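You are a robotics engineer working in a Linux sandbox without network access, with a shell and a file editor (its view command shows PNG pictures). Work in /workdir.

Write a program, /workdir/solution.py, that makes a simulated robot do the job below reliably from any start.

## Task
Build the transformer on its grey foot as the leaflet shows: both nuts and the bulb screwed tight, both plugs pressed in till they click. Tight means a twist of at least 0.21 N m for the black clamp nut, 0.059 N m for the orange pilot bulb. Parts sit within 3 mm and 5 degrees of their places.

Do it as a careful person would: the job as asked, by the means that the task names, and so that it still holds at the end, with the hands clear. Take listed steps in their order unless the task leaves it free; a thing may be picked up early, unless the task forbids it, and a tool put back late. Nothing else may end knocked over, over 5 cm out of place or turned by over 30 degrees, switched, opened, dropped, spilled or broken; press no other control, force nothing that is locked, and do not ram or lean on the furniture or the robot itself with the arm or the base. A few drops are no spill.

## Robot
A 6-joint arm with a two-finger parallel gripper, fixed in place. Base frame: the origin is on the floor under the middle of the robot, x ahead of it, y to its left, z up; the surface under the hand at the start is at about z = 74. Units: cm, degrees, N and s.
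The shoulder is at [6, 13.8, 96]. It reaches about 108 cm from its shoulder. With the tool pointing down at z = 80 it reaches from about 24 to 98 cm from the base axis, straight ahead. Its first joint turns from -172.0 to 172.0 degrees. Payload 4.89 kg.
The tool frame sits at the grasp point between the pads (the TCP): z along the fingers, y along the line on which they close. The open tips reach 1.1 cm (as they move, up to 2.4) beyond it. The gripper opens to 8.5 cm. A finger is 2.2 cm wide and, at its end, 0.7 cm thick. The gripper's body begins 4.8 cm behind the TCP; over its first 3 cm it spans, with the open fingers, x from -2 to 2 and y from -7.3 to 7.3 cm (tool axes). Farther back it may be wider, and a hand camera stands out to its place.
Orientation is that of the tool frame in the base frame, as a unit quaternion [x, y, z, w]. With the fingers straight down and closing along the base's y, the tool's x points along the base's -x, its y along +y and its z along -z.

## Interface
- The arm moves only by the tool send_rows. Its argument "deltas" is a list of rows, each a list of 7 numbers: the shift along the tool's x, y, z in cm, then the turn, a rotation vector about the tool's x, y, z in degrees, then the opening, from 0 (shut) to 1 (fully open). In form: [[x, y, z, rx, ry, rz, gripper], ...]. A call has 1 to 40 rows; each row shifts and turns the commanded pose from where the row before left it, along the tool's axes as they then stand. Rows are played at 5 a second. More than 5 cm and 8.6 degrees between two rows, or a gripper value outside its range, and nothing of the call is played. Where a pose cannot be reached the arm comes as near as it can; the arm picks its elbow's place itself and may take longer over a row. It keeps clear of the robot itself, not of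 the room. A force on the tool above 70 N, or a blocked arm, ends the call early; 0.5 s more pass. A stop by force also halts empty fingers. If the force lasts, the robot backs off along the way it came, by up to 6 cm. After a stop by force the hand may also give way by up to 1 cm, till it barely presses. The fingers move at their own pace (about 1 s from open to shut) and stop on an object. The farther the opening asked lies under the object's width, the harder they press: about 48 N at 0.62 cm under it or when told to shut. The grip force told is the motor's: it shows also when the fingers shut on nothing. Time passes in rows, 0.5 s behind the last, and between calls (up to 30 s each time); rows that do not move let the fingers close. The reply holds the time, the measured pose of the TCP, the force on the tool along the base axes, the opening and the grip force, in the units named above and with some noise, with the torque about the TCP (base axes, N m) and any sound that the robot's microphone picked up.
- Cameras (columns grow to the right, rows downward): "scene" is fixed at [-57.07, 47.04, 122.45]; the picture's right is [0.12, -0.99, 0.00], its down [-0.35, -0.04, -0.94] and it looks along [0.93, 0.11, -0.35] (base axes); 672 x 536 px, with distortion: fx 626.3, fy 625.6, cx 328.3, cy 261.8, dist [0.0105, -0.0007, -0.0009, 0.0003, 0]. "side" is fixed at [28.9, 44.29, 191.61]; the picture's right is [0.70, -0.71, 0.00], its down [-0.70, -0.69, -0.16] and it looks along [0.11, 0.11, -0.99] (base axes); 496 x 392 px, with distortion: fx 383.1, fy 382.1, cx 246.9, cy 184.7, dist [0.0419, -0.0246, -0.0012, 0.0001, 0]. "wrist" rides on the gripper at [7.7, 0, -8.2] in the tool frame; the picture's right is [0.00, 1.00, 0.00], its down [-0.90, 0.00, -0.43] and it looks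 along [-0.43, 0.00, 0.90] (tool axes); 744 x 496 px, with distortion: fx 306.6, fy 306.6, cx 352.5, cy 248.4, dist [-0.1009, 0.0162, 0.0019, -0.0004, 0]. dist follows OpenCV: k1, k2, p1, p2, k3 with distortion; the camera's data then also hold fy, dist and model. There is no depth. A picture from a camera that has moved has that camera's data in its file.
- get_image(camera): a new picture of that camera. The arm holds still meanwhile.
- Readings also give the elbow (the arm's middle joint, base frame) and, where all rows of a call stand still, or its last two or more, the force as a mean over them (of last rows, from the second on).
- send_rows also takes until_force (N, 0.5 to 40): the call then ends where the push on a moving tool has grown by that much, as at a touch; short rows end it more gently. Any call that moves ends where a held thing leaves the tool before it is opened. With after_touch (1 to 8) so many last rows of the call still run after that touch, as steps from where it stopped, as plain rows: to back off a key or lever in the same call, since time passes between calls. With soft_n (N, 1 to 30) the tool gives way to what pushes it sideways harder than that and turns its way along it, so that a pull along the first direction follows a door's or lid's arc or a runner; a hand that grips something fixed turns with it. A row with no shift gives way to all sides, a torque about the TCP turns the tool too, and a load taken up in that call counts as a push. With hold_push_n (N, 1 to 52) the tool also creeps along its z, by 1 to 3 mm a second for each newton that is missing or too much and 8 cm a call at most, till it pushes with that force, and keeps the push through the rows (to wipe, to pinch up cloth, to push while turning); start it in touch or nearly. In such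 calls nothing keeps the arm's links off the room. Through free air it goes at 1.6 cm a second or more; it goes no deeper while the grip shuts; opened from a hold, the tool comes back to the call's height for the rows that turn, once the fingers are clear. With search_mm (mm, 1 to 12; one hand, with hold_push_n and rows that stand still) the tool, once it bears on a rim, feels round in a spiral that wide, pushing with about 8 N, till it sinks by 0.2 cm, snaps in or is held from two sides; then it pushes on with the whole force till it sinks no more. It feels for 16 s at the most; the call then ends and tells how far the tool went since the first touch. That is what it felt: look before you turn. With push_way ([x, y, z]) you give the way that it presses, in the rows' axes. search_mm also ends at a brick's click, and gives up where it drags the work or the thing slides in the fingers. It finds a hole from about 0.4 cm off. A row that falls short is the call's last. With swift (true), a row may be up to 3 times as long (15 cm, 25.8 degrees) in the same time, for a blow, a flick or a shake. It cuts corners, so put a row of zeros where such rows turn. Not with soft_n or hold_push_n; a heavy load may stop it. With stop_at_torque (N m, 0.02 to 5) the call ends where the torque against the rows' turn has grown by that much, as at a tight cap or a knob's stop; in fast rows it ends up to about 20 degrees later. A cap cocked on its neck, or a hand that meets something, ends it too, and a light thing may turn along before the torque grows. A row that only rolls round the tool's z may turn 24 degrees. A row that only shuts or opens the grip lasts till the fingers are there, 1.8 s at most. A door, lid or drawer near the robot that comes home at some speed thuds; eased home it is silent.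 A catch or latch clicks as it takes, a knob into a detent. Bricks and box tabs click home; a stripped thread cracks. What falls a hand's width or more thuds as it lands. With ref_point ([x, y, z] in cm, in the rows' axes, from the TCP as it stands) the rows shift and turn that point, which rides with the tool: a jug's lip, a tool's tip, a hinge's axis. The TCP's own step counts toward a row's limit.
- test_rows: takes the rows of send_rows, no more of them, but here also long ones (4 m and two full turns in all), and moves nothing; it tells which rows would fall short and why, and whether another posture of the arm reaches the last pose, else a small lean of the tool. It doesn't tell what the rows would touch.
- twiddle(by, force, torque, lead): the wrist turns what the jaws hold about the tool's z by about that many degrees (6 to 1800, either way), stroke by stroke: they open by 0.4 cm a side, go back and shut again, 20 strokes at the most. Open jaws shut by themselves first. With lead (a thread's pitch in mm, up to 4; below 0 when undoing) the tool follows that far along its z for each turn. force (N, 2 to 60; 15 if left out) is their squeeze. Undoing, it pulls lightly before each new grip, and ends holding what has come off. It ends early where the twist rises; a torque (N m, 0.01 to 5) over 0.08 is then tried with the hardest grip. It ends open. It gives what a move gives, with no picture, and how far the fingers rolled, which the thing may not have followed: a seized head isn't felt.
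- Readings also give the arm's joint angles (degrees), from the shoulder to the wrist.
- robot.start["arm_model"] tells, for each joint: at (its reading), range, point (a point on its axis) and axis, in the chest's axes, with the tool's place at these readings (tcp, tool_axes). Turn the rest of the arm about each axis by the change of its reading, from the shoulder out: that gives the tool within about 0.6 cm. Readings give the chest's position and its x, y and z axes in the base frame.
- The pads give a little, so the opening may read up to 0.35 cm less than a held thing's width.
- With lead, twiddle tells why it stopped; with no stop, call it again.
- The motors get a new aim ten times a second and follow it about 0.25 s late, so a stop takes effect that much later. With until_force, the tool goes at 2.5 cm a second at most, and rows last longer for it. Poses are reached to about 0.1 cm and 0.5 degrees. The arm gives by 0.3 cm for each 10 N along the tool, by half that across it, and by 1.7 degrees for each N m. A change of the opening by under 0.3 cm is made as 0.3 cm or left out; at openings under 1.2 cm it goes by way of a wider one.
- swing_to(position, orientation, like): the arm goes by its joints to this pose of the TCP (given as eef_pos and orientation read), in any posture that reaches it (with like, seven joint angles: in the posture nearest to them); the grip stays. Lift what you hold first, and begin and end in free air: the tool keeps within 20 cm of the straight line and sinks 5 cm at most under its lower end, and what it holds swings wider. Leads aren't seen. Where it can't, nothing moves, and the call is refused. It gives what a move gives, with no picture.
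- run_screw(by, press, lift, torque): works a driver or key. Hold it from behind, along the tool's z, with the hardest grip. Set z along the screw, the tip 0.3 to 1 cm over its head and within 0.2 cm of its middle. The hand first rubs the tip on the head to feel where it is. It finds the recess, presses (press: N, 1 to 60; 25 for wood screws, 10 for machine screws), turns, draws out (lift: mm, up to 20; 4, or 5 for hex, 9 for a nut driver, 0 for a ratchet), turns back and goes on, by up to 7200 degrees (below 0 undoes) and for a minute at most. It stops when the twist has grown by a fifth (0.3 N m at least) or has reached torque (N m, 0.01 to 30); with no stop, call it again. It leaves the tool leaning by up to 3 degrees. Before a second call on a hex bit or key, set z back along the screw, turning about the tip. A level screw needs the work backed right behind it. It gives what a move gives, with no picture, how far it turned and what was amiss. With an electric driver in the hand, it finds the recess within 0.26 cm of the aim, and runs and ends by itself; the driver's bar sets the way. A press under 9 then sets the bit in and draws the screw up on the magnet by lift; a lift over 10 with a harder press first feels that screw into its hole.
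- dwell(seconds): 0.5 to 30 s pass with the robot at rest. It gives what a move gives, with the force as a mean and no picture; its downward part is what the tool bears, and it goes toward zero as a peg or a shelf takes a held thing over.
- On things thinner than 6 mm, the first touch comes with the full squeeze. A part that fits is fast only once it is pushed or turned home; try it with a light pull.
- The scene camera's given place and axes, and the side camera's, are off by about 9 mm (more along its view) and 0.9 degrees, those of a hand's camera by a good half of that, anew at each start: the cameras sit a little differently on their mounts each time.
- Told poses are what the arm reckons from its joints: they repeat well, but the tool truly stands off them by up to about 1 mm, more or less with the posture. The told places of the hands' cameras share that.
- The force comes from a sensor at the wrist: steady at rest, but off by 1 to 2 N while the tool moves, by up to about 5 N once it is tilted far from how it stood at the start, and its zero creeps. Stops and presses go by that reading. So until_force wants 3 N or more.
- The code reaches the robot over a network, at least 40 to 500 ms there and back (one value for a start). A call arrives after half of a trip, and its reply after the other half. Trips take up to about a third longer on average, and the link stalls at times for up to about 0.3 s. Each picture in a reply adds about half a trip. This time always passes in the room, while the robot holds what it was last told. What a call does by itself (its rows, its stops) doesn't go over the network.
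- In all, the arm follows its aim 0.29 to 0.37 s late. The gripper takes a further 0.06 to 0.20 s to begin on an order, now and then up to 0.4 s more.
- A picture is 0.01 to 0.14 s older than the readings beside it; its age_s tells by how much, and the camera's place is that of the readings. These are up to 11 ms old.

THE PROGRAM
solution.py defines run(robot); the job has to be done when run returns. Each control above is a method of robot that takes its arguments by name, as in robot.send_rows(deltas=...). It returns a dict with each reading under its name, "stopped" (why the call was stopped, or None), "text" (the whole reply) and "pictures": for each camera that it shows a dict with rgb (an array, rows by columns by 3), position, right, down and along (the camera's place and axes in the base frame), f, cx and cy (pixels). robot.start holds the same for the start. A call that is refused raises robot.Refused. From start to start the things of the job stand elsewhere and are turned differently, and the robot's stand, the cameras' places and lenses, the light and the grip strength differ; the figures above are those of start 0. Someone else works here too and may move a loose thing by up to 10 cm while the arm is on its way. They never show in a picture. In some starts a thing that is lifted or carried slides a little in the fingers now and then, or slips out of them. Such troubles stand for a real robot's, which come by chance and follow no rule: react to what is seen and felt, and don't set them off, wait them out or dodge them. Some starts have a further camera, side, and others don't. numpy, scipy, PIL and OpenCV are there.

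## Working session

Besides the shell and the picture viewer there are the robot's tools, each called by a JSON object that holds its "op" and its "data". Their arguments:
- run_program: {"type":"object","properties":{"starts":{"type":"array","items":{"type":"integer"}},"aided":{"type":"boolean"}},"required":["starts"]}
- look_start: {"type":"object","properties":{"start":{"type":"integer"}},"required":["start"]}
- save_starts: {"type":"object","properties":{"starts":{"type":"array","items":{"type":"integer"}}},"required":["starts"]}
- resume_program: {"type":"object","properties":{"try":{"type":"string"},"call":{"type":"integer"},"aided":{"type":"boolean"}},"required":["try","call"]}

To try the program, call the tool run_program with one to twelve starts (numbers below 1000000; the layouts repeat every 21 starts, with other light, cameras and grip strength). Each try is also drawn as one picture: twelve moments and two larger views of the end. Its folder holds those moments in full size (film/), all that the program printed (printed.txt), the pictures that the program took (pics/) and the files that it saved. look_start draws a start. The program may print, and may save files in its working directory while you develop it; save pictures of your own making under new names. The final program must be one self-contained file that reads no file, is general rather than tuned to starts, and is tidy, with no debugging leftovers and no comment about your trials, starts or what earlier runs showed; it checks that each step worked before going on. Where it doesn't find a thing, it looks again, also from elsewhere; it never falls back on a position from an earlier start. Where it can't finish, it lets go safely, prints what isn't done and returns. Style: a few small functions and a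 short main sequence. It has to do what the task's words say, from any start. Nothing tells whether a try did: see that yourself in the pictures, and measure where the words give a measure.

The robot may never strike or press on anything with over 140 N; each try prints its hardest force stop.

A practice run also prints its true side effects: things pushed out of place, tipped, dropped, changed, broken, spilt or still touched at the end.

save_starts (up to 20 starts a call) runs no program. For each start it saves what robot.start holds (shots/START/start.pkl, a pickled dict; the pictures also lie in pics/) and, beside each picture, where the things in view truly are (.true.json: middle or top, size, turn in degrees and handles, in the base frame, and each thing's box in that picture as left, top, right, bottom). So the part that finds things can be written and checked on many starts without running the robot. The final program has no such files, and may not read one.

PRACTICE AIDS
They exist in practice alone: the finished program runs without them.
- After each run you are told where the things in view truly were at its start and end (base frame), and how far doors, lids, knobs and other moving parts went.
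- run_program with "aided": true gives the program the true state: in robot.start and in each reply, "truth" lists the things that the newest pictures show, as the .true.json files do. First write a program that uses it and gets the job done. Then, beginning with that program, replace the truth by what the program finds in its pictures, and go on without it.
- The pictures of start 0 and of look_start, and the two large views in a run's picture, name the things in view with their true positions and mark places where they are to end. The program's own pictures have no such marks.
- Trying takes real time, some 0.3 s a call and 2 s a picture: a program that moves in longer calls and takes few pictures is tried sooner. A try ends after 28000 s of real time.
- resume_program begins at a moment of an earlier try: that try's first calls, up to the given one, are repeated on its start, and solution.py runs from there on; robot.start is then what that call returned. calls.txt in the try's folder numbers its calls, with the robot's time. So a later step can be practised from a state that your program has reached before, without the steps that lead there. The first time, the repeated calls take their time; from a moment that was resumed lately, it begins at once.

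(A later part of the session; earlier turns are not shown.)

{"op": "run_program", "data": {"starts": [841001,463377,932455,419261,380298,843619,879330,857848,879123,489703,652486,718383]}}

```text
start 841001: the program ran to its end; ended at 1291 s after 434 calls; force stops 0; side effects: none; picture: runs/040_start841001/film.png
truly, at the start (base frame, cm): transformer foot middle [63.0, 1.3, 81.3], turned -95.0 degrees; iron core middle [69.7, 48.7, 78.8], turned -60.0 degrees; blue coil middle [71.2, 23.3, 77.2], turned -121.0 degrees; red coil middle [90.0, -30.1, 76.6], turned 79.0 degrees; iron yoke middle [54.4, 23.3, 75.5], turned 155.0 degrees; rubber saddle middle [57.7, 39.3, 75.6], turned 6.0 degrees; clamp bar middle [78.0, 37.4, 76.2], turned -91.0 degrees; black clamp nut middle [32.2, -14.3, 74.8], turned 75.0 degrees; black clamp nut middle [72.3, -30.6, 75.7], turned 175.0 degrees; yellow link plug middle [45.0, -20.5, 75.0], turned -158.0 degrees; white bulb holder middle [50.9, -44.8, 75.8], turned -130.0 degrees; orange pilot bulb middle [72.3, -39.0, 75.8], turned 102.0 degrees; right transformer parts board middle [62.8, -30.1, 75.2], turned -78.0 degrees
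truly, at the end (base frame, cm): transformer foot middle [63.0, 1.3, 81.3], turned -95.0 degrees; iron core middle [64.0, 1.3, 79.7], turned -95.0 degrees; blue coil middle [62.4, 4.9, 80.4], turned -95.0 degrees; red coil middle [61.7, -2.1, 80.4], turned -95.0 degrees; iron yoke middle [64.0, 1.3, 84.6], turned 85.0 degrees; rubber saddle middle [64.0, 1.2, 85.5], turned -95.0 degrees; clamp bar middle [64.0, 1.3, 86.7], turned 85.0 degrees; black clamp nut middle [63.3, -6.9, 88.0], turned 89.0 degrees; black clamp nut middle [64.7, 9.4, 88.0], turned -127.0 degrees; yellow link plug middle [59.4, 5.1, 79.8], turned 85.0 degrees; white bulb holder middle [58.7, -1.8, 80.3], turned 85.0 degrees; orange pilot bulb middle [58.7, -1.8, 83.2], turned 180.0 degrees; transformer leaflet middle [88.1, 2.0, 87.3], turned -90.0 degrees; right transformer parts board middle [62.8, -30.1, 75.2], turned -78.0 degrees; left transformer parts board middle [66.0, 37.6, 74.8], turned -91.0 degrees

start 463377: the program ran to its end; ended at 1313 s after 409 calls; force stops 0; side effects: none; picture: runs/040_start463377/film.png
truly, at the start (base frame, cm): transformer foot middle [48.2, 58.0, 81.3], turned -3.0 degrees; iron core middle [18.0, 43.7, 78.8], turned -26.0 degrees; blue coil middle [42.2, 35.6, 76.6], turned -49.0 degrees; red coil middle [67.4, 65.2, 77.5], turned 8.0 degrees; iron yoke middle [15.3, 86.1, 75.0], turned 42.0 degrees; rubber saddle middle [2.7, 56.8, 75.6], turned -127.0 degrees; clamp bar middle [8.8, 69.7, 76.2], turned 15.0 degrees; black clamp nut middle [57.6, 35.0, 74.8], turned 115.0 degrees; black clamp nut middle [89.8, 45.8, 75.7], turned -20.0 degrees; yellow link plug middle [73.9, 40.0, 75.8], turned -5.0 degrees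; white bulb holder middle [72.0, 64.8, 75.8], turned 17.0 degrees; orange pilot bulb middle [68.0, 48.3, 74.9], turned -110.0 degrees; left transformer parts board middle [12.0, 58.2, 74.8], turned 15.0 degrees; blue t-shirt middle [-26.5, 35.7, 78.4], its own corners (two of the hem, then the upper outer ends) [[-27.7, 42.7, 74.1], [-27.3, 21.6, 74.9], [-32.7, 30.4, 74.1], [-31.6, 34.2, 74.1]], the middle of its top edge [-33.8, 28.7, 74.1], 14% lying open
truly, at the end (base frame, cm): transformer foot middle [48.2, 58.0, 81.3], turned -3.0 degrees; iron core middle [48.3, 59.0, 79.7], turned -3.0 degrees; blue coil middle [44.6, 57.2, 80.4], turned -4.0 degrees; red coil middle [51.7, 56.9, 80.4], turned -4.0 degrees; iron yoke middle [48.3, 59.1, 84.6], turned -3.0 degrees; rubber saddle middle [48.3, 59.1, 85.5], turned 177.0 degrees; clamp bar middle [48.2, 59.0, 86.7], turned -3.0 degrees; black clamp nut middle [56.4, 58.6, 88.0], turned 119.0 degrees; black clamp nut middle [40.1, 59.4, 88.0], turned -2.0 degrees; yellow link plug middle [44.4, 54.2, 79.8], turned 176.0 degrees; white bulb holder middle [51.5, 53.9, 80.3], turned 176.0 degrees; orange pilot bulb middle [51.5, 53.9, 83.2], turned -94.0 degrees; transformer leaflet middle [49.6, 83.3, 87.3], turned 0.0 degrees; right transformer parts board middle [80.8, 55.8, 75.2], turned 10.0 degrees; left transformer parts board middle [12.0, 58.2, 74.8], turned 15.0 degrees

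start 932455: the program ran to its end; ended at 1171 s after 406 calls; force stops 0; side effects: none; picture: runs/040_start932455/film.png
truly, at the start (base frame, cm): transformer foot middle [59.6, 45.5, 81.3], turned -126.0 degrees; iron core middle [50.6, 84.9, 77.9], turned 94.0 degrees; blue coil middle [19.2, 64.5, 77.5], turned -89.0 degrees; red coil middle [54.6, 23.1, 76.6], turned -21.0 degrees; iron yoke middle [35.5, 45.3, 75.0], turned -141.0 degrees; rubber saddle middle [21.0, 51.4, 75.2], turned -174.0 degrees; clamp bar middle [42.2, 72.4, 76.2], turned -45.0 degrees; black clamp nut middle [74.7, 34.5, 75.7], turned -106.0 degrees; black clamp nut middle [75.0, 41.8, 74.8], turned -40.0 degrees; yellow link plug middle [85.9, 8.7, 75.8], turned -28.0 degrees; white bulb holder middle [85.0, 31.3, 75.8], turned 136.0 degrees; orange pilot bulb middle [92.0, 23.7, 75.8], turned -111.0 degrees
truly, at the end (base frame, cm): transformer foot middle [59.6, 45.5, 81.3], turned -127.0 degrees; iron core middle [60.4, 44.9, 79.7], turned -126.0 degrees; blue coil middle [60.9, 48.9, 80.4], turned -127.0 degrees; red coil middle [56.7, 43.3, 80.4], turned -127.0 degrees; iron yoke middle [60.3, 44.9, 84.6], turned -126.0 degrees; rubber saddle middle [60.3, 44.8, 85.5], turned -126.0 degrees; clamp bar middle [60.3, 44.9, 86.7], turned -126.0 degrees; black clamp nut middle [55.5, 38.3, 88.0], turned -104.0 degrees; black clamp nut middle [65.3, 51.5, 88.0], turned -33.0 degrees; yellow link plug middle [58.5, 50.7, 79.8], turned 53.0 degrees; white bulb holder middle [54.3, 45.1, 80.3], turned 53.0 degrees; orange pilot bulb middle [54.2, 45.1, 83.2], turned -176.0 degrees; transformer leaflet middle [73.3, 65.6, 87.3], turned -45.0 degrees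; left transformer parts board middle [33.7, 63.9, 74.8], turned -45.0 degrees; right transformer parts board middle [82.8, 23.0, 75.2], turned -26.0 degrees

start 419261: the program ran to its end; ended at 1635 s after 577 calls; force stops 0; side effects: none; picture: runs/040_start419261/film.png
truly, at the start (base frame, cm): transformer foot middle [33.2, 58.6, 81.3], turned 99.0 degrees; iron core middle [-14.5, 58.3, 75.0], turned 124.0 degrees; blue coil middle [9.0, 84.8, 76.6], turned -62.0 degrees; red coil middle [46.5, 37.9, 76.6], turned 125.0 degrees; iron yoke middle [13.6, 39.0, 75.5], turned 113.0 degrees; rubber saddle middle [-3.2, 58.2, 75.6], turned -8.0 degrees; clamp bar middle [2.3, 68.8, 76.2], turned 9.0 degrees; black clamp nut middle [66.3, 84.5, 74.8], turned 69.0 degrees; black clamp nut middle [79.9, 72.2, 75.0], turned 19.0 degrees; yellow link plug middle [60.5, 43.7, 75.8], turned -173.0 degrees; white bulb holder middle [49.7, 56.3, 74.9], turned -111.0 degrees; orange pilot bulb middle [57.9, 65.8, 75.8], turned 44.0 degrees; left transformer parts board middle [4.1, 56.9, 74.8], turned 9.0 degrees
truly, at the end (base frame, cm): transformer foot middle [33.2, 58.5, 81.3], turned 99.0 degrees; iron core middle [32.2, 58.4, 79.7], turned 100.0 degrees; blue coil middle [34.7, 55.3, 80.4], turned 100.0 degrees; red coil middle [33.5, 62.2, 80.4], turned 99.0 degrees; iron yoke middle [32.2, 58.4, 84.6], turned 99.0 degrees; rubber saddle middle [32.2, 58.5, 85.5], turned -81.0 degrees; clamp bar middle [32.2, 58.4, 86.7], turned 100.0 degrees; black clamp nut middle [33.5, 50.3, 88.0], turned 41.0 degrees; black clamp nut middle [30.8, 66.5, 88.0], turned 129.0 degrees; yellow link plug middle [37.7, 55.8, 79.8], turned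 -80.0 degrees; white bulb holder middle [36.5, 62.7, 80.3], turned -81.0 degrees; orange pilot bulb middle [36.5, 62.7, 83.2], turned 42.0 degrees; transformer leaflet middle [38.0, 83.1, 87.3], turned 0.0 degrees; left transformer parts board middle [4.1, 56.9, 74.8], turned 9.0 degrees; right transformer parts board middle [70.4, 53.8, 75.2], turned 6.0 degrees
! Trouble: the arm stopped on its way: stopped in row 11: the held thing left the tool; the commanded pose is now the measured one.
! Trouble: the arm stopped on its way: stopped in row 4: the held thing left the tool; the commanded pose is now the measured one.

start 380298: the program ran to its end; ended at 1700 s after 540 calls; force stops 0; side effects: none; picture: runs/040_start380298/film.png
truly, at the start (base frame, cm): transformer foot middle [63.3, -7.0, 81.3], turned -69.0 degrees; iron core middle [42.1, 10.2, 77.9], turned 35.0 degrees; blue coil middle [90.5, 28.7, 76.6], turned 87.0 degrees; red coil middle [84.8, -38.3, 76.6], turned 54.0 degrees; iron yoke middle [52.4, 25.8, 75.9], turned -91.0 degrees; rubber saddle middle [64.7, 38.2, 75.2], turned -31.0 degrees; clamp bar middle [74.9, 22.3, 76.2], turned -102.0 degrees; black clamp nut middle [76.7, -42.3, 75.7], turned -50.0 degrees; black clamp nut middle [58.0, -51.0, 75.1], turned -130.0 degrees; yellow link plug middle [66.5, -26.7, 75.8], turned 179.0 degrees; white bulb holder middle [72.1, -52.8, 74.9], turned -148.0 degrees; orange pilot bulb middle [62.2, -58.7, 74.9], turned -174.0 degrees; left transformer parts board middle [63.2, 24.7, 74.8], turned -102.0 degrees; blue t-shirt middle [40.7, 66.5, 78.4], its own corners (two of the hem, then the upper outer ends) [[47.7, 67.7, 74.1], [26.6, 67.3, 74.9], [35.4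, 72.6, 74.1], [39.2, 71.6, 74.1]], the middle of its top edge [33.7, 73.8, 74.1], 14% lying open
truly, at the end (base frame, cm): transformer foot middle [63.3, -7.0, 81.3], turned -69.0 degrees; iron core middle [64.2, -6.6, 79.7], turned -69.0 degrees; blue coil middle [61.2, -4.1, 80.4], turned -69.0 degrees; red coil middle [63.6, -10.6, 80.4], turned -70.0 degrees; iron yoke middle [64.3, -6.7, 84.6], turned 111.0 degrees; rubber saddle middle [64.4, -6.7, 85.5], turned -69.0 degrees; clamp bar middle [64.1, -6.7, 86.7], turned 111.0 degrees; black clamp nut middle [61.2, 1.0, 88.0], turned -107.0 degrees; black clamp nut middle [67.2, -14.3, 88.0], turned -97.0 degrees; yellow link plug middle [58.3, -5.2, 79.8], turned 111.0 degrees; white bulb holder middle [60.8, -11.6, 80.3], turned 110.0 degrees; orange pilot bulb middle [60.8, -11.6, 83.2], turned 47.0 degrees; transformer leaflet middle [88.4, -9.3, 87.3], turned -90.0 degrees; right transformer parts board middle [60.4, -37.0, 75.2], turned -82.0 degrees; left transformer parts board middle [63.2, 24.7, 74.8], turned -102.0 degrees
! Trouble: the bulb sits awry in the fingers.
! Trouble: there is no way to take the bulb.

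start 843619: the program ran to its end; ended at 1375 s after 450 calls; force stops 0; side effects: none; picture: runs/040_start843619/film.png
truly, at the start (base frame, cm): transformer foot middle [42.0, 58.8, 81.3], turned 84.0 degrees; iron core middle [-0.7, 32.5, 77.9], turned 158.0 degrees; blue coil middle [11.1, 38.2, 77.5], turned -124.0 degrees; red coil middle [66.9, 48.8, 77.5], turned -9.0 degrees; iron yoke middle [-6.1, 50.6, 75.9], turned 37.0 degrees; rubber saddle middle [19.7, 68.9, 74.7], turned 17.0 degrees; clamp bar middle [3.2, 65.9, 76.2], turned -2.0 degrees; black clamp nut middle [82.1, 67.8, 75.7], turned 64.0 degrees; black clamp nut middle [82.1, 35.8, 74.8], turned 97.0 degrees; yellow link plug middle [55.9, 38.1, 74.9], turned 126.0 degrees; white bulb holder middle [64.1, 66.5, 75.8], turned -136.0 degrees; orange pilot bulb middle [84.8, 48.6, 75.8], turned 165.0 degrees; right transformer parts board middle [72.5, 54.9, 75.2], turned 7.0 degrees
truly, at the end (base frame, cm): transformer foot middle [42.0, 58.8, 81.3], turned 84.0 degrees; iron core middle [41.0, 59.0, 79.7], turned 84.0 degrees; blue coil middle [42.6, 55.3, 80.4], turned 84.0 degrees; red coil middle [43.4, 62.2, 80.4], turned 82.0 degrees; iron yoke middle [41.0, 59.0, 84.6], turned 84.0 degrees; rubber saddle middle [41.1, 59.0, 85.5], turned 83.0 degrees; clamp bar middle [41.0, 58.9, 86.7], turned 84.0 degrees; black clamp nut middle [41.9, 67.1, 88.0], turned 67.0 degrees; black clamp nut middle [40.1, 50.8, 88.0], turned 143.0 degrees; yellow link plug middle [45.6, 55.0, 79.8], turned -96.0 degrees; white bulb holder middle [46.4, 61.8, 80.3], turned -98.0 degrees; orange pilot bulb middle [46.4, 61.8, 83.2], turned -174.0 degrees; transformer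 leaflet middle [37.6, 83.4, 87.3], turned 0.0 degrees; right transformer parts board middle [72.5, 55.0, 75.2], turned 7.0 degrees
! Trouble: the arm stopped on its way: stopped in row 7: the held thing left the tool; the commanded pose is now the measured one.
! Trouble: the bar does not come along.

start 879330: the program ran to its end; ended at 1298 s after 438 calls; force stops 0; side effects: none; picture: runs/040_start879330/film.png
truly, at the start (base frame, cm): transformer foot middle [70.4, 11.0, 81.3], turned -176.0 degrees; iron core middle [56.6, 33.6, 78.8], turned -51.0 degrees; blue coil middle [96.3, 40.0, 76.6], turned 52.0 degrees; red coil middle [48.9, -40.8, 77.2], turned -79.0 degrees; iron yoke middle [57.0, 44.9, 75.9], turned -144.0 degrees; rubber saddle middle [41.7, 13.1, 74.7], turned -168.0 degrees; clamp bar middle [73.2, 47.5, 76.2], turned -59.0 degrees; black clamp nut middle [73.8, -39.1, 75.7], turned 157.0 degrees; black clamp nut middle [68.1, -7.1, 74.8], turned -12.0 degrees; yellow link plug middle [77.8, -44.8, 74.9], turned 161.0 degrees; white bulb holder middle [75.5, -13.7, 74.9], turned 104.0 degrees; orange pilot bulb middle [60.6, -28.6, 75.8], turned -86.0 degrees; left transformer parts board middle [62.9, 41.4, 74.8], turned -59.0 degrees
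truly, at the end (base frame, cm): transformer foot middle [70.3, 11.0, 81.3], turned -176.0 degrees; iron core middle [70.4, 10.0, 79.7], turned 4.0 degrees; blue coil middle [73.7, 12.2, 80.4], turned -176.0 degrees; red coil middle [66.8, 11.8, 80.4], turned -177.0 degrees; iron yoke middle [70.4, 10.1, 84.6], turned -176.0 degrees; rubber saddle middle [70.4, 10.0, 85.5], turned -176.0 degrees; clamp bar middle [70.5, 10.1, 86.7], turned 4.0 degrees; black clamp nut middle [62.2, 9.4, 88.0], turned -172.0 degrees; black clamp nut middle [78.6, 10.6, 88.0], turned 8.0 degrees; yellow link plug middle [73.5, 15.2, 79.8], turned 4.0 degrees; white bulb holder middle [66.6, 14.8, 80.3], turned 3.0 degrees; orange pilot bulb middle [66.6, 14.8, 83.2], turned 22.0 degrees; transformer leaflet middle [93.1, 7.0, 87.3], turned -90.0 degrees; left transformer parts board middle [62.9, 41.4, 74.8], turned -59.0 degrees

start 857848: the program ran to its end; ended at 1227 s after 436 calls; force stops 0; side effects: none; picture: runs/040_start857848/film.png
truly, at the start (base frame, cm): transformer foot middle [52.9, -50.1, 81.3], turned -135.0 degrees; iron core middle [59.7, -29.3, 78.8], turned -57.0 degrees; blue coil middle [44.2, -40.9, 76.6], turned 120.0 degrees; red coil middle [19.3, -39.1, 76.6], turned -119.0 degrees; iron yoke middle [47.5, -20.8, 75.0], turned 62.0 degrees; rubber saddle middle [80.8, -17.5, 75.6], turned -13.0 degrees; clamp bar middle [85.2, -26.1, 76.2], turned -110.0 degrees; black clamp nut middle [19.8, -89.8, 74.8], turned 20.0 degrees; black clamp nut middle [60.3, -58.3, 74.8], turned -131.0 degrees; yellow link plug middle [28.1, -90.3, 74.9], turned 14.0 degrees; white bulb holder middle [32.4, -45.2, 74.9], turned -70.0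 degrees; orange pilot bulb middle [29.1, -61.7, 75.8], turned -70.0 degrees; left transformer parts board middle [74.0, -21.9, 74.8], turned -110.0 degrees
truly, at the end (base frame, cm): transformer foot middle [52.9, -50.1, 81.3], turned -135.0 degrees; iron core middle [53.6, -50.8, 79.7], turned -135.0 degrees; blue coil middle [54.7, -46.9, 80.4], turned -134.0 degrees; red coil middle [49.7, -51.8, 80.4], turned -137.0 degrees; iron yoke middle [53.6, -50.7, 84.6], turned 45.0 degrees; rubber saddle middle [53.4, -50.8, 85.5], turned -135.0 degrees; clamp bar middle [53.6, -50.8, 86.7], turned -135.0 degrees; black clamp nut middle [47.8, -56.6, 88.0], turned 29.0 degrees; black clamp nut middle [59.4, -45.0, 88.0], turned -98.0 degrees; yellow link plug middle [52.5, -44.8, 79.8], turned 46.0 degrees; white bulb holder middle [47.6, -49.6, 80.3], turned 43.0 degrees; orange pilot bulb middle [47.6, -49.6, 83.2], turned 129.0 degrees; right transformer parts board middle [30.1, -72.5, 75.2], turned -127.0 degrees; transformer leaflet middle [70.8, -67.9, 87.3], turned -135.0 degrees; left transformer parts board middle [74.0, -21.9, 74.8], turned -110.0 degrees
! Trouble: the fingers missed the nut.

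start 879123: the program ran to its end; ended at 1212 s after 409 calls; force stops 0; side effects: none; picture: runs/040_start879123/film.png
truly, at the start (base frame, cm): transformer foot middle [42.7, 56.8, 81.3], turned -53.0 degrees; iron core middle [23.5, 50.5, 77.9], turned 16.0 degrees; blue coil middle [19.1, 61.0, 77.5], turned -131.0 degrees; red coil middle [80.1, 37.7, 77.3], turned 42.0 degrees; iron yoke middle [9.8, 85.1, 75.9], turned -60.0 degrees; rubber saddle middle [37.0, 89.8, 74.7], turned -59.0 degrees; clamp bar middle [25.2, 86.7, 76.2], turned -33.0 degrees; black clamp nut middle [83.5, 24.4, 74.8], turned 83.0 degrees; black clamp nut middle [76.1, 48.0, 74.8], turned -61.0 degrees; yellow link plug middle [29.6, 46.0, 74.9], turned 73.0 degrees; white bulb holder middle [60.7, 51.5, 74.9], turned -153.0 degrees; orange pilot bulb middle [63.7, 15.0, 75.8], turned -14.0 degrees; right transformer parts board middle [64.4, 27.1, 75.2], turned -32.0 degrees
truly, at the end (base frame, cm): transformer foot middle [42.7, 56.8, 81.3], turned -53.0 degrees; iron core middle [43.5, 57.4, 79.7], turned 127.0 degrees; blue coil middle [39.9, 59.1, 80.4], turned -54.0 degrees; red coil middle [44.0, 53.4, 80.4], turned -55.0 degrees; iron yoke middle [43.6, 57.4, 84.6], turned -53.0 degrees; rubber saddle middle [43.6, 57.5, 85.5], turned -53.0 degrees; clamp bar middle [43.4, 57.5, 86.7], turned -53.0 degrees; black clamp nut middle [48.4, 50.8, 88.0], turned 168.0 degrees; black clamp nut middle [38.6, 64.0, 88.0], turned 40.0 degrees; yellow link plug middle [37.4, 57.3, 79.8], turned 126.0 degrees; white bulb holder middle [41.5, 51.7, 80.3], turned 125.0 degrees; orange pilot bulb middle [41.5, 51.7, 83.2], turned -137.0 degrees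; transformer leaflet middle [60.4, 71.6, 87.3], turned -44.0 degrees; left transformer parts board middle [18.6, 76.6, 74.8], turned -33.0 degrees; right transformer parts board middle [64.3, 27.1, 75.2], turned -33.0 degrees

start 489703: the program ran to its end; ended at 1465 s after 433 calls; force stops 0; side effects: none; picture: runs/040_start489703/film.png
truly, at the start (base frame, cm): transformer foot middle [48.0, 57.8, 81.3], turned 0.0 degrees; iron core middle [15.4, 44.5, 78.8], turned 119.0 degrees; blue coil middle [27.5, 57.8, 77.1], turned -165.0 degrees; red coil middle [84.9, 66.9, 77.5], turned -153.0 degrees; iron yoke middle [3.7, 51.8, 75.9], turned 158.0 degrees; rubber saddle middle [34.4, 40.7, 74.7], turned -115.0 degrees; clamp bar middle [10.5, 70.5, 76.2], turned 9.0 degrees; black clamp nut middle [49.7, 44.7, 74.8], turned 156.0 degrees; black clamp nut middle [64.4, 61.6, 74.8], turned 54.0 degrees; yellow link plug middle [65.5, 52.8, 74.9], turned 95.0 degrees; white bulb holder middle [94.5, 56.0, 75.8], turned 158.0 degrees; orange pilot bulb middle [70.6, 54.4, 75.8], turned 72.0 degrees; left transformer parts board middle [12.3, 58.6, 74.8], turned 9.0 degrees
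truly, at the end (base frame, cm): transformer foot middle [48.0, 57.8, 81.3], turned 0.0 degrees; iron core middle [48.1, 58.8, 79.7], turned 0.0 degrees; blue coil middle [44.5, 56.9, 80.4], turned 0.0 degrees; red coil middle [51.5, 56.8, 80.4], turned -2.0 degrees; iron yoke middle [48.0, 58.8, 84.6], turned -1.0 degrees; rubber saddle middle [47.9, 58.9, 85.5], turned 179.0 degrees; clamp bar middle [48.1, 58.8, 86.7], turned 0.0 degrees; black clamp nut middle [56.2, 58.8, 88.0], turned 129.0 degrees; black clamp nut middle [39.8, 58.8, 88.0], turned -29.0 degrees; yellow link plug middle [44.5, 53.8, 79.8], turned 180.0 degrees; white bulb holder middle [51.4, 53.8, 80.3], turned 178.0 degrees; orange pilot bulb middle [51.4, 53.8, 83.2], turned -153.0 degrees; transformer leaflet middle [48.0, 83.1, 87.3], turned 0.0 degrees; right transformer parts board middle [82.8, 55.6, 75.2], turned 3.0 degrees; left transformer parts board middle [12.3, 58.6, 74.8], turned 9.0 degrees

start 652486: the program ran to its end; ended at 1176 s after 409 calls; force stops 0; side effects: none; picture: runs/040_start652486/film.png
truly, at the start (base frame, cm): transformer foot middle [41.8, 58.9, 81.3], turned -14.0 degrees; iron core middle [-1.1, 57.1, 78.8], turned 130.0 degrees; blue coil middle [18.0, 32.9, 76.6], turned 76.0 degrees; red coil middle [96.3, 49.6, 76.6], turned 70.0 degrees; iron yoke middle [34.4, 37.7, 75.0], turned 70.0 degrees; rubber saddle middle [25.0, 63.7, 74.7], turned -130.0 degrees; clamp bar middle [8.2, 70.6, 76.2], turned 7.0 degrees; black clamp nut middle [63.1, 62.2, 75.0], turned 47.0 degrees; black clamp nut middle [85.8, 67.3, 75.7], turned -174.0 degrees; yellow link plug middle [66.6, 53.3, 75.8], turned 23.0 degrees; white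 bulb holder middle [62.2, 57.4, 75.4], turned -178.0 degrees; orange pilot bulb middle [59.3, 53.6, 74.9], turned 118.0 degrees; right transformer parts board middle [76.1, 53.4, 75.2], turned -5.0 degrees
truly, at the end (base frame, cm): transformer foot middle [41.8, 58.9, 81.3], turned -14.0 degrees; iron core middle [42.1, 59.9, 79.7], turned -14.0 degrees; blue coil middle [38.3, 58.9, 80.4], turned -13.0 degrees; red coil middle [45.0, 57.1, 80.4], turned -15.0 degrees; iron yoke middle [42.1, 59.9, 84.6], turned -14.0 degrees; rubber saddle middle [42.0, 59.9, 85.5], turned 165.0 degrees; clamp bar middle [42.1, 59.9, 86.7], turned -14.0 degrees; black clamp nut middle [34.1, 61.9, 88.0], turned -36.0 degrees; black clamp nut middle [50.0, 57.9, 88.0], turned 167.0 degrees; yellow link plug middle [37.6, 55.9, 79.8], turned 167.0 degrees; white bulb holder middle [44.2, 54.2, 80.3], turned 165.0 degrees; orange pilot bulb middle [44.2, 54.2, 83.2], turned -137.0 degrees; transformer leaflet middle [43.0, 83.1, 87.3], turned 0.0 degrees; right transformer parts board middle [76.0, 53.3, 75.2], turned -5.0 degrees; left transformer parts board middle [9.7, 58.6, 74.8], turned 7.0 degrees

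start 718383: the program ran to its end; ended at 1232 s after 433 calls; force stops 0; side effects: none; picture: runs/040_start718383/film.png
truly, at the start (base frame, cm): transformer foot middle [68.0, 8.1, 81.3], turned -87.0 degrees; iron core middle [76.9, 23.8, 77.9], turned -156.0 degrees; blue coil middle [69.0, 48.4, 77.5], turned -164.0 degrees; red coil middle [53.3, 9.7, 76.6], turned 178.0 degrees; iron yoke middle [73.5, 58.9, 75.0], turned 173.0 degrees; rubber saddle middle [55.8, 26.6, 75.4], turned -93.0 degrees; clamp bar middle [79.1, 42.7, 76.2], turned -83.0 degrees; black clamp nut middle [97.7, -20.0, 74.8], turned -82.0 degrees; black clamp nut middle [56.2, -39.3, 75.7], turned 106.0 degrees; yellow link plug middle [79.2, -33.5, 75.8], turned 164.0 degrees; white bulb holder middle [59.9, -40.8, 75.8], turned -126.0 degrees; orange pilot bulb middle [45.6, -6.6, 74.9], turned -81.0 degrees; transformer leaflet middle [93.1, 7.0, 87.3], turned -90.0 degrees; left transformer parts board middle [67.2, 41.3, 74.8], turned -83.0 degrees
truly, at the end (base frame, cm): transformer foot middle [68.0, 8.1, 81.3], turned -87.0 degrees; iron core middle [68.9, 8.2, 79.7], turned 93.0 degrees; blue coil middle [66.8, 11.6, 80.4], turned -86.0 degrees; red coil middle [67.2, 4.5, 80.4], turned -87.0 degrees; iron yoke middle [69.0, 8.2, 84.6], turned 94.0 degrees; rubber saddle middle [68.9, 8.2, 85.5], turned 94.0 degrees; clamp bar middle [68.9, 8.2, 86.7], turned 93.0 degrees; black clamp nut middle [68.5, 16.4, 88.0], turned -111.0 degrees; black clamp nut middle [69.5, 0.0, 88.0], turned 90.0 degrees; yellow link plug middle [63.8, 11.3, 79.8], turned 94.0 degrees; white bulb holder middle [64.2, 4.3, 80.3], turned 93.0 degrees; orange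 pilot bulb middle [64.2, 4.3, 83.2], turned 112.0 degrees; transformer leaflet middle [93.1, 7.0, 87.3], turned -90.0 degrees; right transformer parts board middle [69.0, -29.6, 75.2], turned -95.0 degrees; left transformer parts board middle [67.2, 41.3, 74.8], turned -83.0 degrees
! Trouble: the fingers missed the bulb.
```

```bash
cd /workdir && python dev/sum.py 040 2>&1 | cut -c1-260 | head -190
```

```text
040_start380298: | park@32 SL21 low0.56 f0.05 slid f0.08 d1.0 s0.0 | core@64 L0 | blue@86 L0 | red@108 L0 | yoke@130 L1 | sadd@152 L18 low0.39 low0.38 off0.15 | bar@174 L2 d0.6 s0.0 | nut@197 L1 T0.39 | nut@235 L23 T0.44 | plug@273 BL4 L45 slid f-0.11 d0.6 s0.
      [! Trouble: the bulb sits awry in the fingers.] (bulb 0.54 [ 4.98  4.71 -1.79]) W0.83 W0.73 BL0 W0.81
      [! Trouble: there is no way to take the bulb.] BL9 L58 slid f-0.19 low0.55 T0.12 | end@540 t=2247
040_start419261: | park@32 SL37 (bulb 0.65 [ 6.74 -0.08 -0.38]) W0.85 BL5 SL58 f0.19 | core@99 BL37 L0 | blue@138 BL8 L0 HEARD 'thud'}
      [! Trouble: the arm stopped on its way: stopped in row 11: the held thing left the tool; the commande] (blue coil 1.2 [-1.72 -6.67  0.04]) L8 | red@205 L0 | yoke@227 L7 | sadd@249 L2 low0.55 low0.58 off0.16 | bar@271 L1 | nut@293 BL46 L0 T0.44 | nut@366 
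      [! Trouble: the arm stopped on its way: stopped in row 4: the held thing left the tool; the commanded] (nut 1.17 [10.64  5.47 -0.06]) BL46 L0 T0.45 | plug@449 L44 d0.5 s0.2 off0.16 | hold@482 BL2 L46 slid f0.13 d0.4 s0.2 | bulb@536 L8 slid f-0.15 T0.13 |
040_start463377: | park@32 BL19 SL45 f0.07 | core@79 L0 | blue@101 L0 | red@123 L7 slid f0.02 | yoke@148 L2 | sadd@170 L2 slid low0.55 | bar@192 L2 | nut@214 L16 T0.39 | nut@252 L0 T0.47 | plug@290 L68 off0.15 | hold@322 L46 s0.1 | bulb@355 L15 low0.64 f-0.1 l
040_start489703: | park@32 SL50 f0.19 slid f0.08 | core@63 L0 | blue@85 L4 | red@107 BL30 L0 | yoke@146 L1 | sadd@168 L2 low0.6 low0.59 off0.15 | bar@190 L0 d0.5 s0.0 | nut@213 L1 T0.37 | nut@251 L0 T0.3 | plug@290 BL2 L45 d0.4 s-0.1 | hold@340 BL45 L45 d0.5 s
040_start652486: | park@32 SL49 low0.64 f0.04 low0.64 | core@60 L0 | blue@82 L1 | red@104 BL38 L0 | yoke@143 L1 | sadd@165 L2 | bar@187 L0 | nut@209 L11 T0.32 | nut@247 L39 T0.31 | plug@286 L54 d0.5 s-0.0 off0.14 | hold@319 BL20 L45 d0.5 s-0.0 | bulb@369 L7 lo
040_start718383: | park@32 SL58
      [! Trouble: the fingers missed the bulb.] (bulb 0.65 [-3.99 -0.83 -0.2 ]) W0.89 W0.62 SL60 slid f-0.05 | core@94 (core 0.32 [ 0.09 -0.24 -0.04]) L4 | blue@116 L0 | red@138 L0 | yoke@160 L1 | sadd@182 L14 off0.15 | bar@215 L4 d0.6 s-0.0 | nut@238 L8 T0.37
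040_start841001: | park@32 BL4 SL51 f-0.17 | core@79 L0 slid f0.06 | blue@104 L10 | red@126 L0 | yoke@148 L11 | sadd@170 L1 slid low0.44 d0.3 r0.1 | bar@193 L3 | nut@215 (nut 0.08 [ 0.   -0.01  0.06]) (nut 1.08 [ 1.35 -5.96  0.91]) BL60 L54 T0.39 | nut@278 L7 
040_start843619: | park@32 BL12 SL61 low0.59 f0.05 low0.53 | core@79 L0 | blue@101 L0 | red@123 L0 | yoke@145 L2
      [! Trouble: the arm stopped on its way: stopped in row 7: the held thing left the tool; the commanded] (yoke 0.81 [-11.54  -1.71   0.91]) L1 | sadd@195 L4 low0.5 low0.62 | bar@217 L1
      [! Trouble: the bar does not come along.] L12 low0.65 d2.4 s-0.0 | nut@263 L2 low0.56 f-0.01 T0.37 | nut@304 L31 low0.64 T0.3 | plug@342 L44 low0.64 low0.63 | hold@374 L37 low0.63 d0.9 s0.4 r-0.0 | bulb@408 L8 slid f-0.44 T0.1 | end@450 t=1778
040_start857848: | park@32 SL51 f0.07 | core@60 L0 | blue@82 L0 | red@104 L0 | yoke@126 L2 | sadd@148 L3 off0.21 | bar@181 L3 | nut@203 L2
      [! Trouble: the fingers missed the nut.] (nut 1.03 [-2.9  -4.95  0.04]) L4 T0.34 | nut@272 L8 T0.35 | plug@310 BL8 L44 d0.5 s-0.1 off0.16 off0.14 | hold@360 L46 d0.2 s-0.1 | bulb@393 L0 f-0.01 slid f0.03 T0.1 | end@436 t=1594
040_start879123: | park@32 SL59 slid f-0.09 | core@60 L0 | blue@82 L0 | red@104 L6 | yoke@126 L8 low0.58 low0.58 | sadd@148 BL17 L3 low0.5 low0.54 off0.14 | bar@187 L1 d0.6 s-0.1 sh0.63 | nut@210 L0 slid f-0.08 T0.39 | nut@260 L0 T0.32 | plug@300 L48 slid f0.0
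040_start879330: | park@32 SL51 (bulb 0.64 [-1.97  6.8   0.15]) W0.79 W0.42 SL60 slid f-0.12 low0.64 | core@71 L0 | blue@93 BL22 L0 | red@132 L8 | yoke@154 L1 | sadd@176 L0 low0.61 | bar@198 L7 d0.5 s-0.1 | nut@221 L1 T0.44 | nut@259 L1 T0.41 | plug@297 L53 d0
040_start932455: | park@32 SL58 f0.14 low0.55 | core@60 L23 | blue@82 L0 | red@104 L0 | yoke@126 L2 | sadd@148 (saddle 0.2 [0.2  0.01 1.02]) (saddle 1.06 [-9.75  1.19  0.13]) L3 low0.61 | bar@178 L3 | nut@200 L3 T0.42 | nut@238 L0 T0.44 | plug@277 L55 d0.4 s-0
```

```bash
cd /workdir && for r in runs/040_*; do echo $r snaps=$(grep -c "snap" $r/log.txt) twists=$(grep "^   twist" $r/log.txt | awk '{printf "%s ",$2}') other=$(grep -o "'heard': [^}]*" $r/log.txt | sort | uniq -c | tr '\n' ' ' | tr -s ' '); done; grep -n "^!" runs/040_start380298/log.txt runs/040_start843619/log.txt | cut -c1-150
```

```text
runs/040_start380298 snaps=2 twists=0.39 0.44 0.12 other= 2 'heard': 'snap'
runs/040_start419261 snaps=2 twists=0.44 0.45 0.13 other= 2 'heard': 'snap' 1 'heard': 'thud'
runs/040_start463377 snaps=2 twists=0.39 0.47 0.14 other= 2 'heard': 'snap'
runs/040_start489703 snaps=2 twists=0.37 0.3 0.1 other= 2 'heard': 'snap'
runs/040_start652486 snaps=2 twists=0.32 0.31 0.1 other= 2 'heard': 'snap'
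runs/040_start718383 snaps=2 twists=0.37 0.42 0.11 other= 2 'heard': 'snap'
runs/040_start841001 snaps=2 twists=0.39 0.35 0.1 other= 2 'heard': 'snap'
runs/040_start843619 snaps=2 twists=0.37 0.3 0.1 other= 2 'heard': 'snap'
runs/040_start857848 snaps=2 twists=0.34 0.35 0.1 other= 2 'heard': 'snap'
runs/040_start879123 snaps=2 twists=0.39 0.32 0.12 other= 2 'heard': 'snap'
runs/040_start879330 snaps=2 twists=0.44 0.41 0.12 other= 2 'heard': 'snap'
runs/040_start932455 snaps=2 twists=0.42 0.44 0.1 other= 2 'heard': 'snap'
runs/040_start380298/log.txt:551:! Trouble: the bulb sits awry in the fingers.
runs/040_start380298/log.txt:601:! Trouble: there is no way to take the bulb.
runs/040_start843619/log.txt:205:! Trouble: the arm stopped on its way: stopped in row 7: the held thing left the tool; the commanded pose is now the 
runs/040_start843619/log.txt:302:! Trouble: the bar does not come along.
```

```bash
cd /workdir && sed -n 528,640p runs/040_start380298/log.txt | cut -c1-190; echo ......; sed -n 288,330p runs/040_start843619/log.txt | cut -c1-190; cat dev/look.py
```

```text
watch False [0. 0. 0.]
  #384 1233s 2  p=54.39 -41.77 85.58 F=-0.8 0.9 -0.0 M=-0.15 -0.08 0.02 w=3.4/0  
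  #385 1237s 15  p=55.87 -44.92 83.80 F=-0.8 0.8 -0.2 M=-0.15 -0.08 0.00 w=3.4/0  
  #386 pic 118 bulb
take bulb shift [0.03 0.  ] [0.57 0.56] lean 0.0 grasp [ 0.   -0.    3.91] [-1.  0.  0.] [ 0.  0. -1.] 3.4 holder
  #387 1239s 3  p=55.87 -44.84 81.83 F=-0.5 0.9 -0.3 M=-0.16 -0.05 0.00 w=3.4/0  
  #388 1242s 3 until_force=8 p=55.90 -44.92 78.80 F=-0.6 0.8 -0.0 M=-0.14 -0.07 0.02 w=3.4/0  
  #389 1244s 2  p=55.90 -44.92 78.81 F=-0.6 0.8 0.1 M=-0.13 -0.07 0.02 w=1.96/19  
  #390 1247s 4 until_force=16 p=55.87 -44.85 82.32 F=-0.9 0.9 -0.5 M=-0.15 -0.10 -0.01 w=1.96/19  
  #391 1250s 11  p=61.02 -11.66 88.53 F=-0.5 0.9 -0.4 M=-0.10 -0.07 0.02 w=1.96/19  
  #392 pic 119 bulb
   slid? 0.29 0.51
   held [-0.18 -0.01 -0.36] [ 0.01 -7.98 -0.  ] 0.51
      base [ 0.   -0.02  0.  ] [ 0.  0. -0.] 0.88
  #393 1254s 6  p=61.03 -12.32 87.40 F=-0.7 1.0 0.0 M=-0.16 -0.07 0.01 w=1.96/19  
  #394 1259s 21 until_force=4 p=61.16 -12.33 85.28 F=-0.5 0.7 0.7 M=-0.17 -0.08 0.04 w=1.96/18 stopped in row 21: touch 
   felt [ 0.5  0.  -0.7]
  #395 1260s 1  p=61.16 -12.31 86.08 F=-0.6 0.7 -0.6 M=-0.12 -0.05 0.00 w=1.96/19  
  #396 1262s 3  p=61.55 -11.91 86.19 F=-2.8 -4.6 2.2 M=-0.32 -0.02 0.04 w=1.96/19  
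  #397 pic 120 bulb
   slid? 0.49 0.57
   held [-0.01  0.   -0.01] [-0.    0.01  0.  ] 0.49
      base [0.02 0.02 0.  ] [-0.    0.   -0.41] 0.44
! Trouble: the bulb sits awry in the fingers.
  #398 1265s 5 until_force=25 p=61.55 -11.73 89.13 F=-0.7 1.0 -0.5 M=-0.15 -0.05 0.01 w=1.96/19  
  #399 1268s 6 until_force=10 p=57.69 -10.90 89.11 F=-0.6 0.9 -0.6 M=-0.12 -0.05 0.01 w=1.96/19  
  #400 1270s 6  p=44.65 -12.98 79.56 F=-1.0 0.6 -0.1 M=-0.12 -0.08 0.01 w=1.96/19  
  #401 1273s 10 until_force=5 p=44.69 -13.02 77.87 F=-0.4 0.8 0.1 M=-0.13 -0.04 0.02 w=1.96/19 stopped in row 7: touch 
  #402 1274s 2  p=44.68 -12.92 77.86 F=-0.6 0.8 0.2 M=-0.12 -0.07 0.02 w=2.2/0  
  #403 1279s dwell seconds=4 p=44.68 -12.92 77.86 F=-0.6 0.7 0.3 M=-0.12 -0.06 0.02 w=2.2/0  
  #404 1281s 2  p=44.68 -12.92 77.86 F=-0.6 0.7 0.3 M=-0.14 -0.07 0.02 w=2.81/0  
  #405 1283s 5  p=44.67 -12.93 82.91 F=-1.1 0.8 -0.4 M=-0.11 -0.10 0.00 w=2.81/0  
  #406 1285s 8  p=61.61 -6.72 99.39 F=-0.9 1.0 0.1 M=-0.10 -0.12 0.00 w=2.81/0  
  #407 pic 121 bulb
  #408 1290s 14  p=63.05 -8.82 99.53 F=-1.0 1.0 -0.2 M=-0.15 -0.11 0.01 w=2.81/0  
  #409 pic 122 bulb
  #410 1293s 8  p=54.65 -15.80 94.68 F=-0.8 0.7 -1.1 M=0.00 -0.12 -0.08 w=2.81/0  
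  #411 pic 123 bulb
  #412 1296s 8  p=50.79 -7.12 94.65 F=-1.4 0.7 -0.1 M=-0.10 -0.18 0.00 w=2.81/0  
  #413 pic 124 bulb
follow foot 0.7 [0.06 0.08]
  #414 1300s 9  p=58.91 -32.29 92.81 F=-1.0 0.7 0.5 M=-0.20 -0.05 0.05 w=2.81/0  
  #415 pic 125 bulb
  #416 1303s 8  p=65.62 -42.06 92.00 F=-0.6 1.3 -0.2 M=-0.11 0.01 0.02 w=2.81/0  
  #417 pic 126 bulb
  #418 1307s 9  p=53.25 -39.16 91.67 F=-1.0 0.5 -0.3 M=-0.04 -0.06 -0.01 w=2.81/0  
  #419 pic 127 bulb
  #420 1310s 9  p=56.58 -25.63 89.08 F=-1.6 1.4 1.0 M=-0.12 -0.06 0.14 w=2.81/0  
  #421 pic 128 bulb
follow board 0.87 [0.31 0.26]
  #422 1314s 9  p=45.03 -11.87 86.26 F=-0.8 1.2 -0.5 M=-0.09 -0.03 0.01 w=2.81/0  
  #423 pic 129 bulb
  #424 1318s 10  p=46.93 -12.57 85.92 F=-0.8 0.8 -0.3 M=-0.12 -0.06 0.01 w=2.81/0  
  #425 pic 130 bulb
locate bulb 0.54 [ 4.98  4.71 -1.79]
  #426 1323s dwell seconds=3 p=46.93 -12.57 85.93 F=-0.7 0.8 -0.3 M=-0.13 -0.08 0.01 w=2.81/0  
  #427 pic 131 bulb
watch (5.6, array([49.01, -7.97, 74.89])) [0.5  0.66 0.  ]
  #428 1339s 2  p=46.93 -12.57 85.93 F=-0.7 0.8 -0.2 M=-0.14 -0.08 0.02 w=3.4/0  
  #429 1342s 9  p=51.84 -4.28 81.62 F=-0.5 0.7 -0.0 M=-0.10 -0.10 0.01 w=3.4/0  
  #430 pic 132 bulb
  #431 1347s dwell seconds=3 p=51.84 -4.29 81.62 F=-0.7 0.5 -0.2 M=-0.09 -0.10 0.01 w=3.4/0  
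  #432 pic 133 bulb
watch (4.8, array([51.26, -5.12, 74.89])) [ 0.45  0.57 -0.  ]
take rolling [1.5 0. ] lean 0.0 3.4000000000000004 None
  #433 1350s 6  p=52.40 -2.59 84.30 F=-0.8 0.7 -0.2 M=-0.10 -0.10 -0.01 w=3.4/0  
  #434 pic 134 bulb
  #435 1353s 9  p=51.24 -0.49 83.77 F=-1.0 0.7 0.3 M=-0.14 -0.11 0.05 w=3.4/0  
  #436 pic 135 bulb
locate bulb 0.52 [-0.32 -0.31 -0.04]
  #437 1359s dwell seconds=3 p=51.24 -0.49 83.77 F=-1.0 0.7 -0.0 M=-0.10 -0.08 0.04 w=3.4/0  
  #438 pic 136 bulb
watch (5.4, array([52.32, -3.74, 74.89])) [0.49 0.64 0.  ]
! Trouble: there is no way to take the bulb.
  #439 1391s 2  p=51.24 -0.49 83.77 F=-0.9 0.7 -0.1 M=-0.08 -0.08 0.04 w=3.4/0  
  #440 1393s 5  p=50.08 0.80 88.49 F=-1.0 0.6 0.1 M=-0.06 -0.03 0.02 w=3.4/0  
  #441 1394s 3 until_force=25 p=50.03 0.79 89.51 F=-1.3 0.5 -0.1 M=-0.11 -0.13 0.04 w=3.4/0  
  #442 1396s 2 until_force=10 p=50.04 0.79 89.50 F=-1.2 0.6 -0.2 M=-0.13 -0.15 0.03 w=3.4/0  
  #443 1399s 9  p=61.52 -6.70 99.45 F=-0.8 0.7 -0.0 M=-0.12 -0.06 0.01 w=3.4/0  
  #444 pic 137 bulb
  #445 1403s 14  p=63.15 -8.77 99.52 F=-0.8 0.6 -0.1 M=-0.13 -0.07 0.01 w=3.4/0  
  #446 pic 138 bulb
  #447 1407s 8  p=54.76 -15.87 94.70 F=-1.0 0.2 -1.0 M=0.05 -0.19 -0.08 w=3.4/0  
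  #448 pic 139 bulb
  #449 1410s 8  p=50.79 -7.07 94.70 F=-1.3 0.3 -0.2 M=-0.08 -0.12 -0.01 w=3.4/0  
  #450 pic 140 bulb
follow foot 0.69 [0.01 0.02]
  #451 1413s 9  p=58.66 -32.59 92.67 F=-1.2 0.4 0.4 M=-0.16 -0.07 0.05 w=3.4/0  
  #452 pic 141 bulb
  #453 1417s 8  p=65.49 -42.28 91.95 F=-0.7 0.9 -0.5 M=-0.10 0.00 0.01 w=3.4/0  
  #454 pic 142 bulb
  #455 1420s 9  p=53.11 -39.33 91.69 F=-0.9 0.5 -0.2 M=-0.01 -0.05 0.01 w=3.4/0  
  #456 pic 143 bulb
  #457 1424s 9  p=56.40 -25.92 89.00 F=-1.6 1.0 1.1 M=-0.06 -0.06 0.14 w=3.4/0  
  #458 pic 144 bulb
follow board 0.83 [0.02 0.03]
  #459 1428s 14  p=44.13 4.63 100.16 F=-1.2 0.8 -0.2 M=-0.04 -0.07 0.02 w=3.4/0  
  #460 pic 145 bulb
  #461 1432s 9  p=44.31 34.54 100.18 F=-1.0 1.1 -0.2 M=-0.06 -0.09 0.00 w=3.4/0  
  #462 pic 146 bulb
  #463 1435s 9  p=73.05 31.44 100.18 F=-0.3 0.5 -0.0 M=-0.14 -0.09 0.02 w=3.4/0  
  #464 pic 147 bulb
  #465 1439s 8  p=72.48 4.96 100.03 F=-0.8 0.2 -0.3 M=-0.11 -0.04 0.01 w=3.4/0  
  #466 pic 148 bulb
  #467 1442s 9  p=72.06 -24.42 100.14 F=-0.9 0.0 -0.1 M=-0.09 -0.10 0.02 w=3.4/0  
  #468 pic 149 bulb
  #469 1446s 8  p=72.17 -50.16 100.13 F=-0.9 0.4 0.2 M=-0.11 -0.08 0.00 w=3.4/0  
  #470 pic 150 bulb
  #471 1449s 8  p=45.94 -57.58 99.69 F=-0.8 0.6 -0.7 M=-0.05 0.02 0.01 w=3.4/0  
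  #472 pic 151 bulb
  #473 1452s 9  p=47.27 -26.28 99.66 F=-0.5 1.0 -0.9 M=-0.05 0.02 0.01 w=3.4/0  
  #474 pic 152 bulb
  #475 1457s 9  p=53.29 -0.62 84.38 F=-0.2 1.0 -0.2 M=-0.05 -0.11 0.02 w=3.4/0  
......
sits saddle [ 0.11 -0.05 -0.1 ] [-0.25 -0.78 -0.26] 0.92
== bar 217 t=709
  #218 499s 12  p=2.17 65.28 93.25 F=-0.3 -0.5 -0.1 M=0.08 0.03 0.00 w=4.03/0  
  #219 pic 75 bar
  #220 504s 18  p=4.58 65.42 93.35 F=-0.1 -0.8 -0.2 M=0.08 -0.06 0.02 w=4.03/0  
  #221 pic 76 bar
  #222 506s 2  p=4.59 65.42 93.35 F=-0.1 -0.8 -0.2 M=0.07 0.00 0.02 w=4.03/0  
  #223 512s 22  p=3.12 65.86 83.41 F=0.6 -0.6 0.2 M=0.11 0.06 0.02 w=4.03/0  
  #224 pic 77 bar
take bar shift [0.05 0.68] [0.98 0.97] lean 1.0 grasp [-0.    0.    1.98] [0. 1. 0.] [ 0.  0. -1.] 4.0 foot
  #225 514s 3  p=3.30 65.89 81.33 F=0.1 -0.4 -0.1 M=0.10 -0.03 0.03 w=4.03/0  
  #226 516s 3 until_force=8 p=3.40 65.90 78.33 F=0.0 -0.6 0.0 M=0.10 0.04 0.03 w=4.03/0  
  #227 518s 2  p=3.41 65.92 78.27 F=0.2 -0.7 0.2 M=0.09 0.05 0.03 w=2.39/52  
  #228 521s 5 until_force=16 p=3.39 65.93 82.63 F=-0.2 -0.5 -0.6 M=0.06 -0.03 -0.01 w=0.0/33 stopped in row 4: the held thing left the tool 
! Trouble: the bar does not come along.
  #229 522s 2  p=3.39 65.93 82.63 F=-0.1 -0.5 -0.7 M=0.05 -0.01 -0.01 w=0.0/37  
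  #230 524s 5  p=3.34 65.81 87.64 F=0.3 -0.8 -0.4 M=0.09 0.04 0.02 w=0.0/37  
  #231 526s 3 until_force=25 p=3.34 65.82 88.61 F=0.2 -0.4 -0.9 M=0.07 0.03 0.00 w=0.0/37  
  #232 528s 2 until_force=10 p=3.34 65.82 88.61 F=0.0 -0.5 -0.8 M=0.06 0.02 0.00 w=0.0/37  
  #233 532s 16  p=47.27 46.67 102.77 F=0.0 -2.2 -0.2 M=0.17 0.02 -0.05 w=0.0/37  
  #234 pic 78 bar
  #235 535s 10  p=45.37 65.88 97.89 F=-0.5 -0.5 0.8 M=0.08 -0.03 0.02 w=0.0/37 q3=24.7/24.9  
  #236 pic 79 bar
  #237 539s 8  p=37.73 55.77 105.99 F=0.4 -1.8 -0.2 M=0.19 0.12 0.07 w=0.0/37  
  #238 pic 80 bar
  #239 543s 13  p=29.30 56.72 94.44 F=1.6 -2.4 1.4 M=0.24 0.26 0.27 w=0.0/37  
  #240 pic 81 bar
follow foot 0.77 [0.02 0.03]
  #241 547s 10  p=2.10 65.27 93.28 F=-0.3 -0.8 -0.3 M=0.10 0.10 0.02 w=0.0/37  
  #242 pic 82 bar
  #243 552s 18  p=4.62 65.39 93.28 F=-0.3 -0.7 -0.1 M=0.03 -0.04 0.01 w=0.0/37  
  #244 pic 83 bar
locate bar 1.28 [0.09 0.45 0.08]
  #245 556s 2  p=4.62 65.39 93.28 F=-0.3 -0.5 -0.1 M=0.08 -0.02 0.00 w=4.0/0  
  #246 561s 23  p=3.03 65.02 83.28 F=-0.0 -1.1 0.1 M=0.15 0.03 0.04 w=4.0/0  
  #247 pic 84 bar
take bar shift [0.05 0.98] [0.96 0.91] lean 12.0 grasp [ 0.    0.   -1.98] [ 0. -1.  0.] [0. 0. 1.] 4.0 foot
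  #248 563s 3  p=3.28 65.52 81.25 F=0.5 -0.9 -0.1 M=0.17 0.06 0.03 w=4.0/0  
  #249 566s 3 until_force=8 p=3.46 66.06 78.30 F=0.2 -1.0 -0.1 M=0.14 0.01 0.03 w=4.0/0  
  #250 568s 2  p=3.46 66.06 78.33 F=-0.1 -1.1 0.3 M=0.12 0.01 -0.02 w=2.48/52  
  #251 570s 3 until_force=16 p=3.46 66.02 80.77 F=0.2 -0.8 -1.9 M=0.11 0.02 0.00 w=2.48/51  
  #252 574s 15  p=41.06 59.22 93.31 F=0.2 -0.8 -1.5 M=0.02 -0.08 0.02 w=2.48/52  
  #253 pic 85 bar
# look.py RUN size halfwidth cx cy call... : crops of logged pictures by call number (halfwidth 0: whole picture)
from data import *
import glob,os
run=os.path.basename(sorted(glob.glob(f'/workdir/runs/{sys.argv[1]}*'))[-1])
D=load(run); size,h,cx,cy=map(int,sys.argv[2:6]); L=[l for l in D['log'] if l['cam']=='wrist']
def one(n):
    l=min(L,key=lambda l:abs(l['n']-n)); im=picture(l)['rgb']
    return label(gam(crop(im,np.array([cx,cy]),h,size) if h else cv2.resize(im,(size,size*2//3),interpolation=cv2.INTER_AREA),.8),str(l['n']))
ims=[one(int(i)) for i in sys.argv[6:]]
sheet(ims,min(len(ims),1200//size))
```

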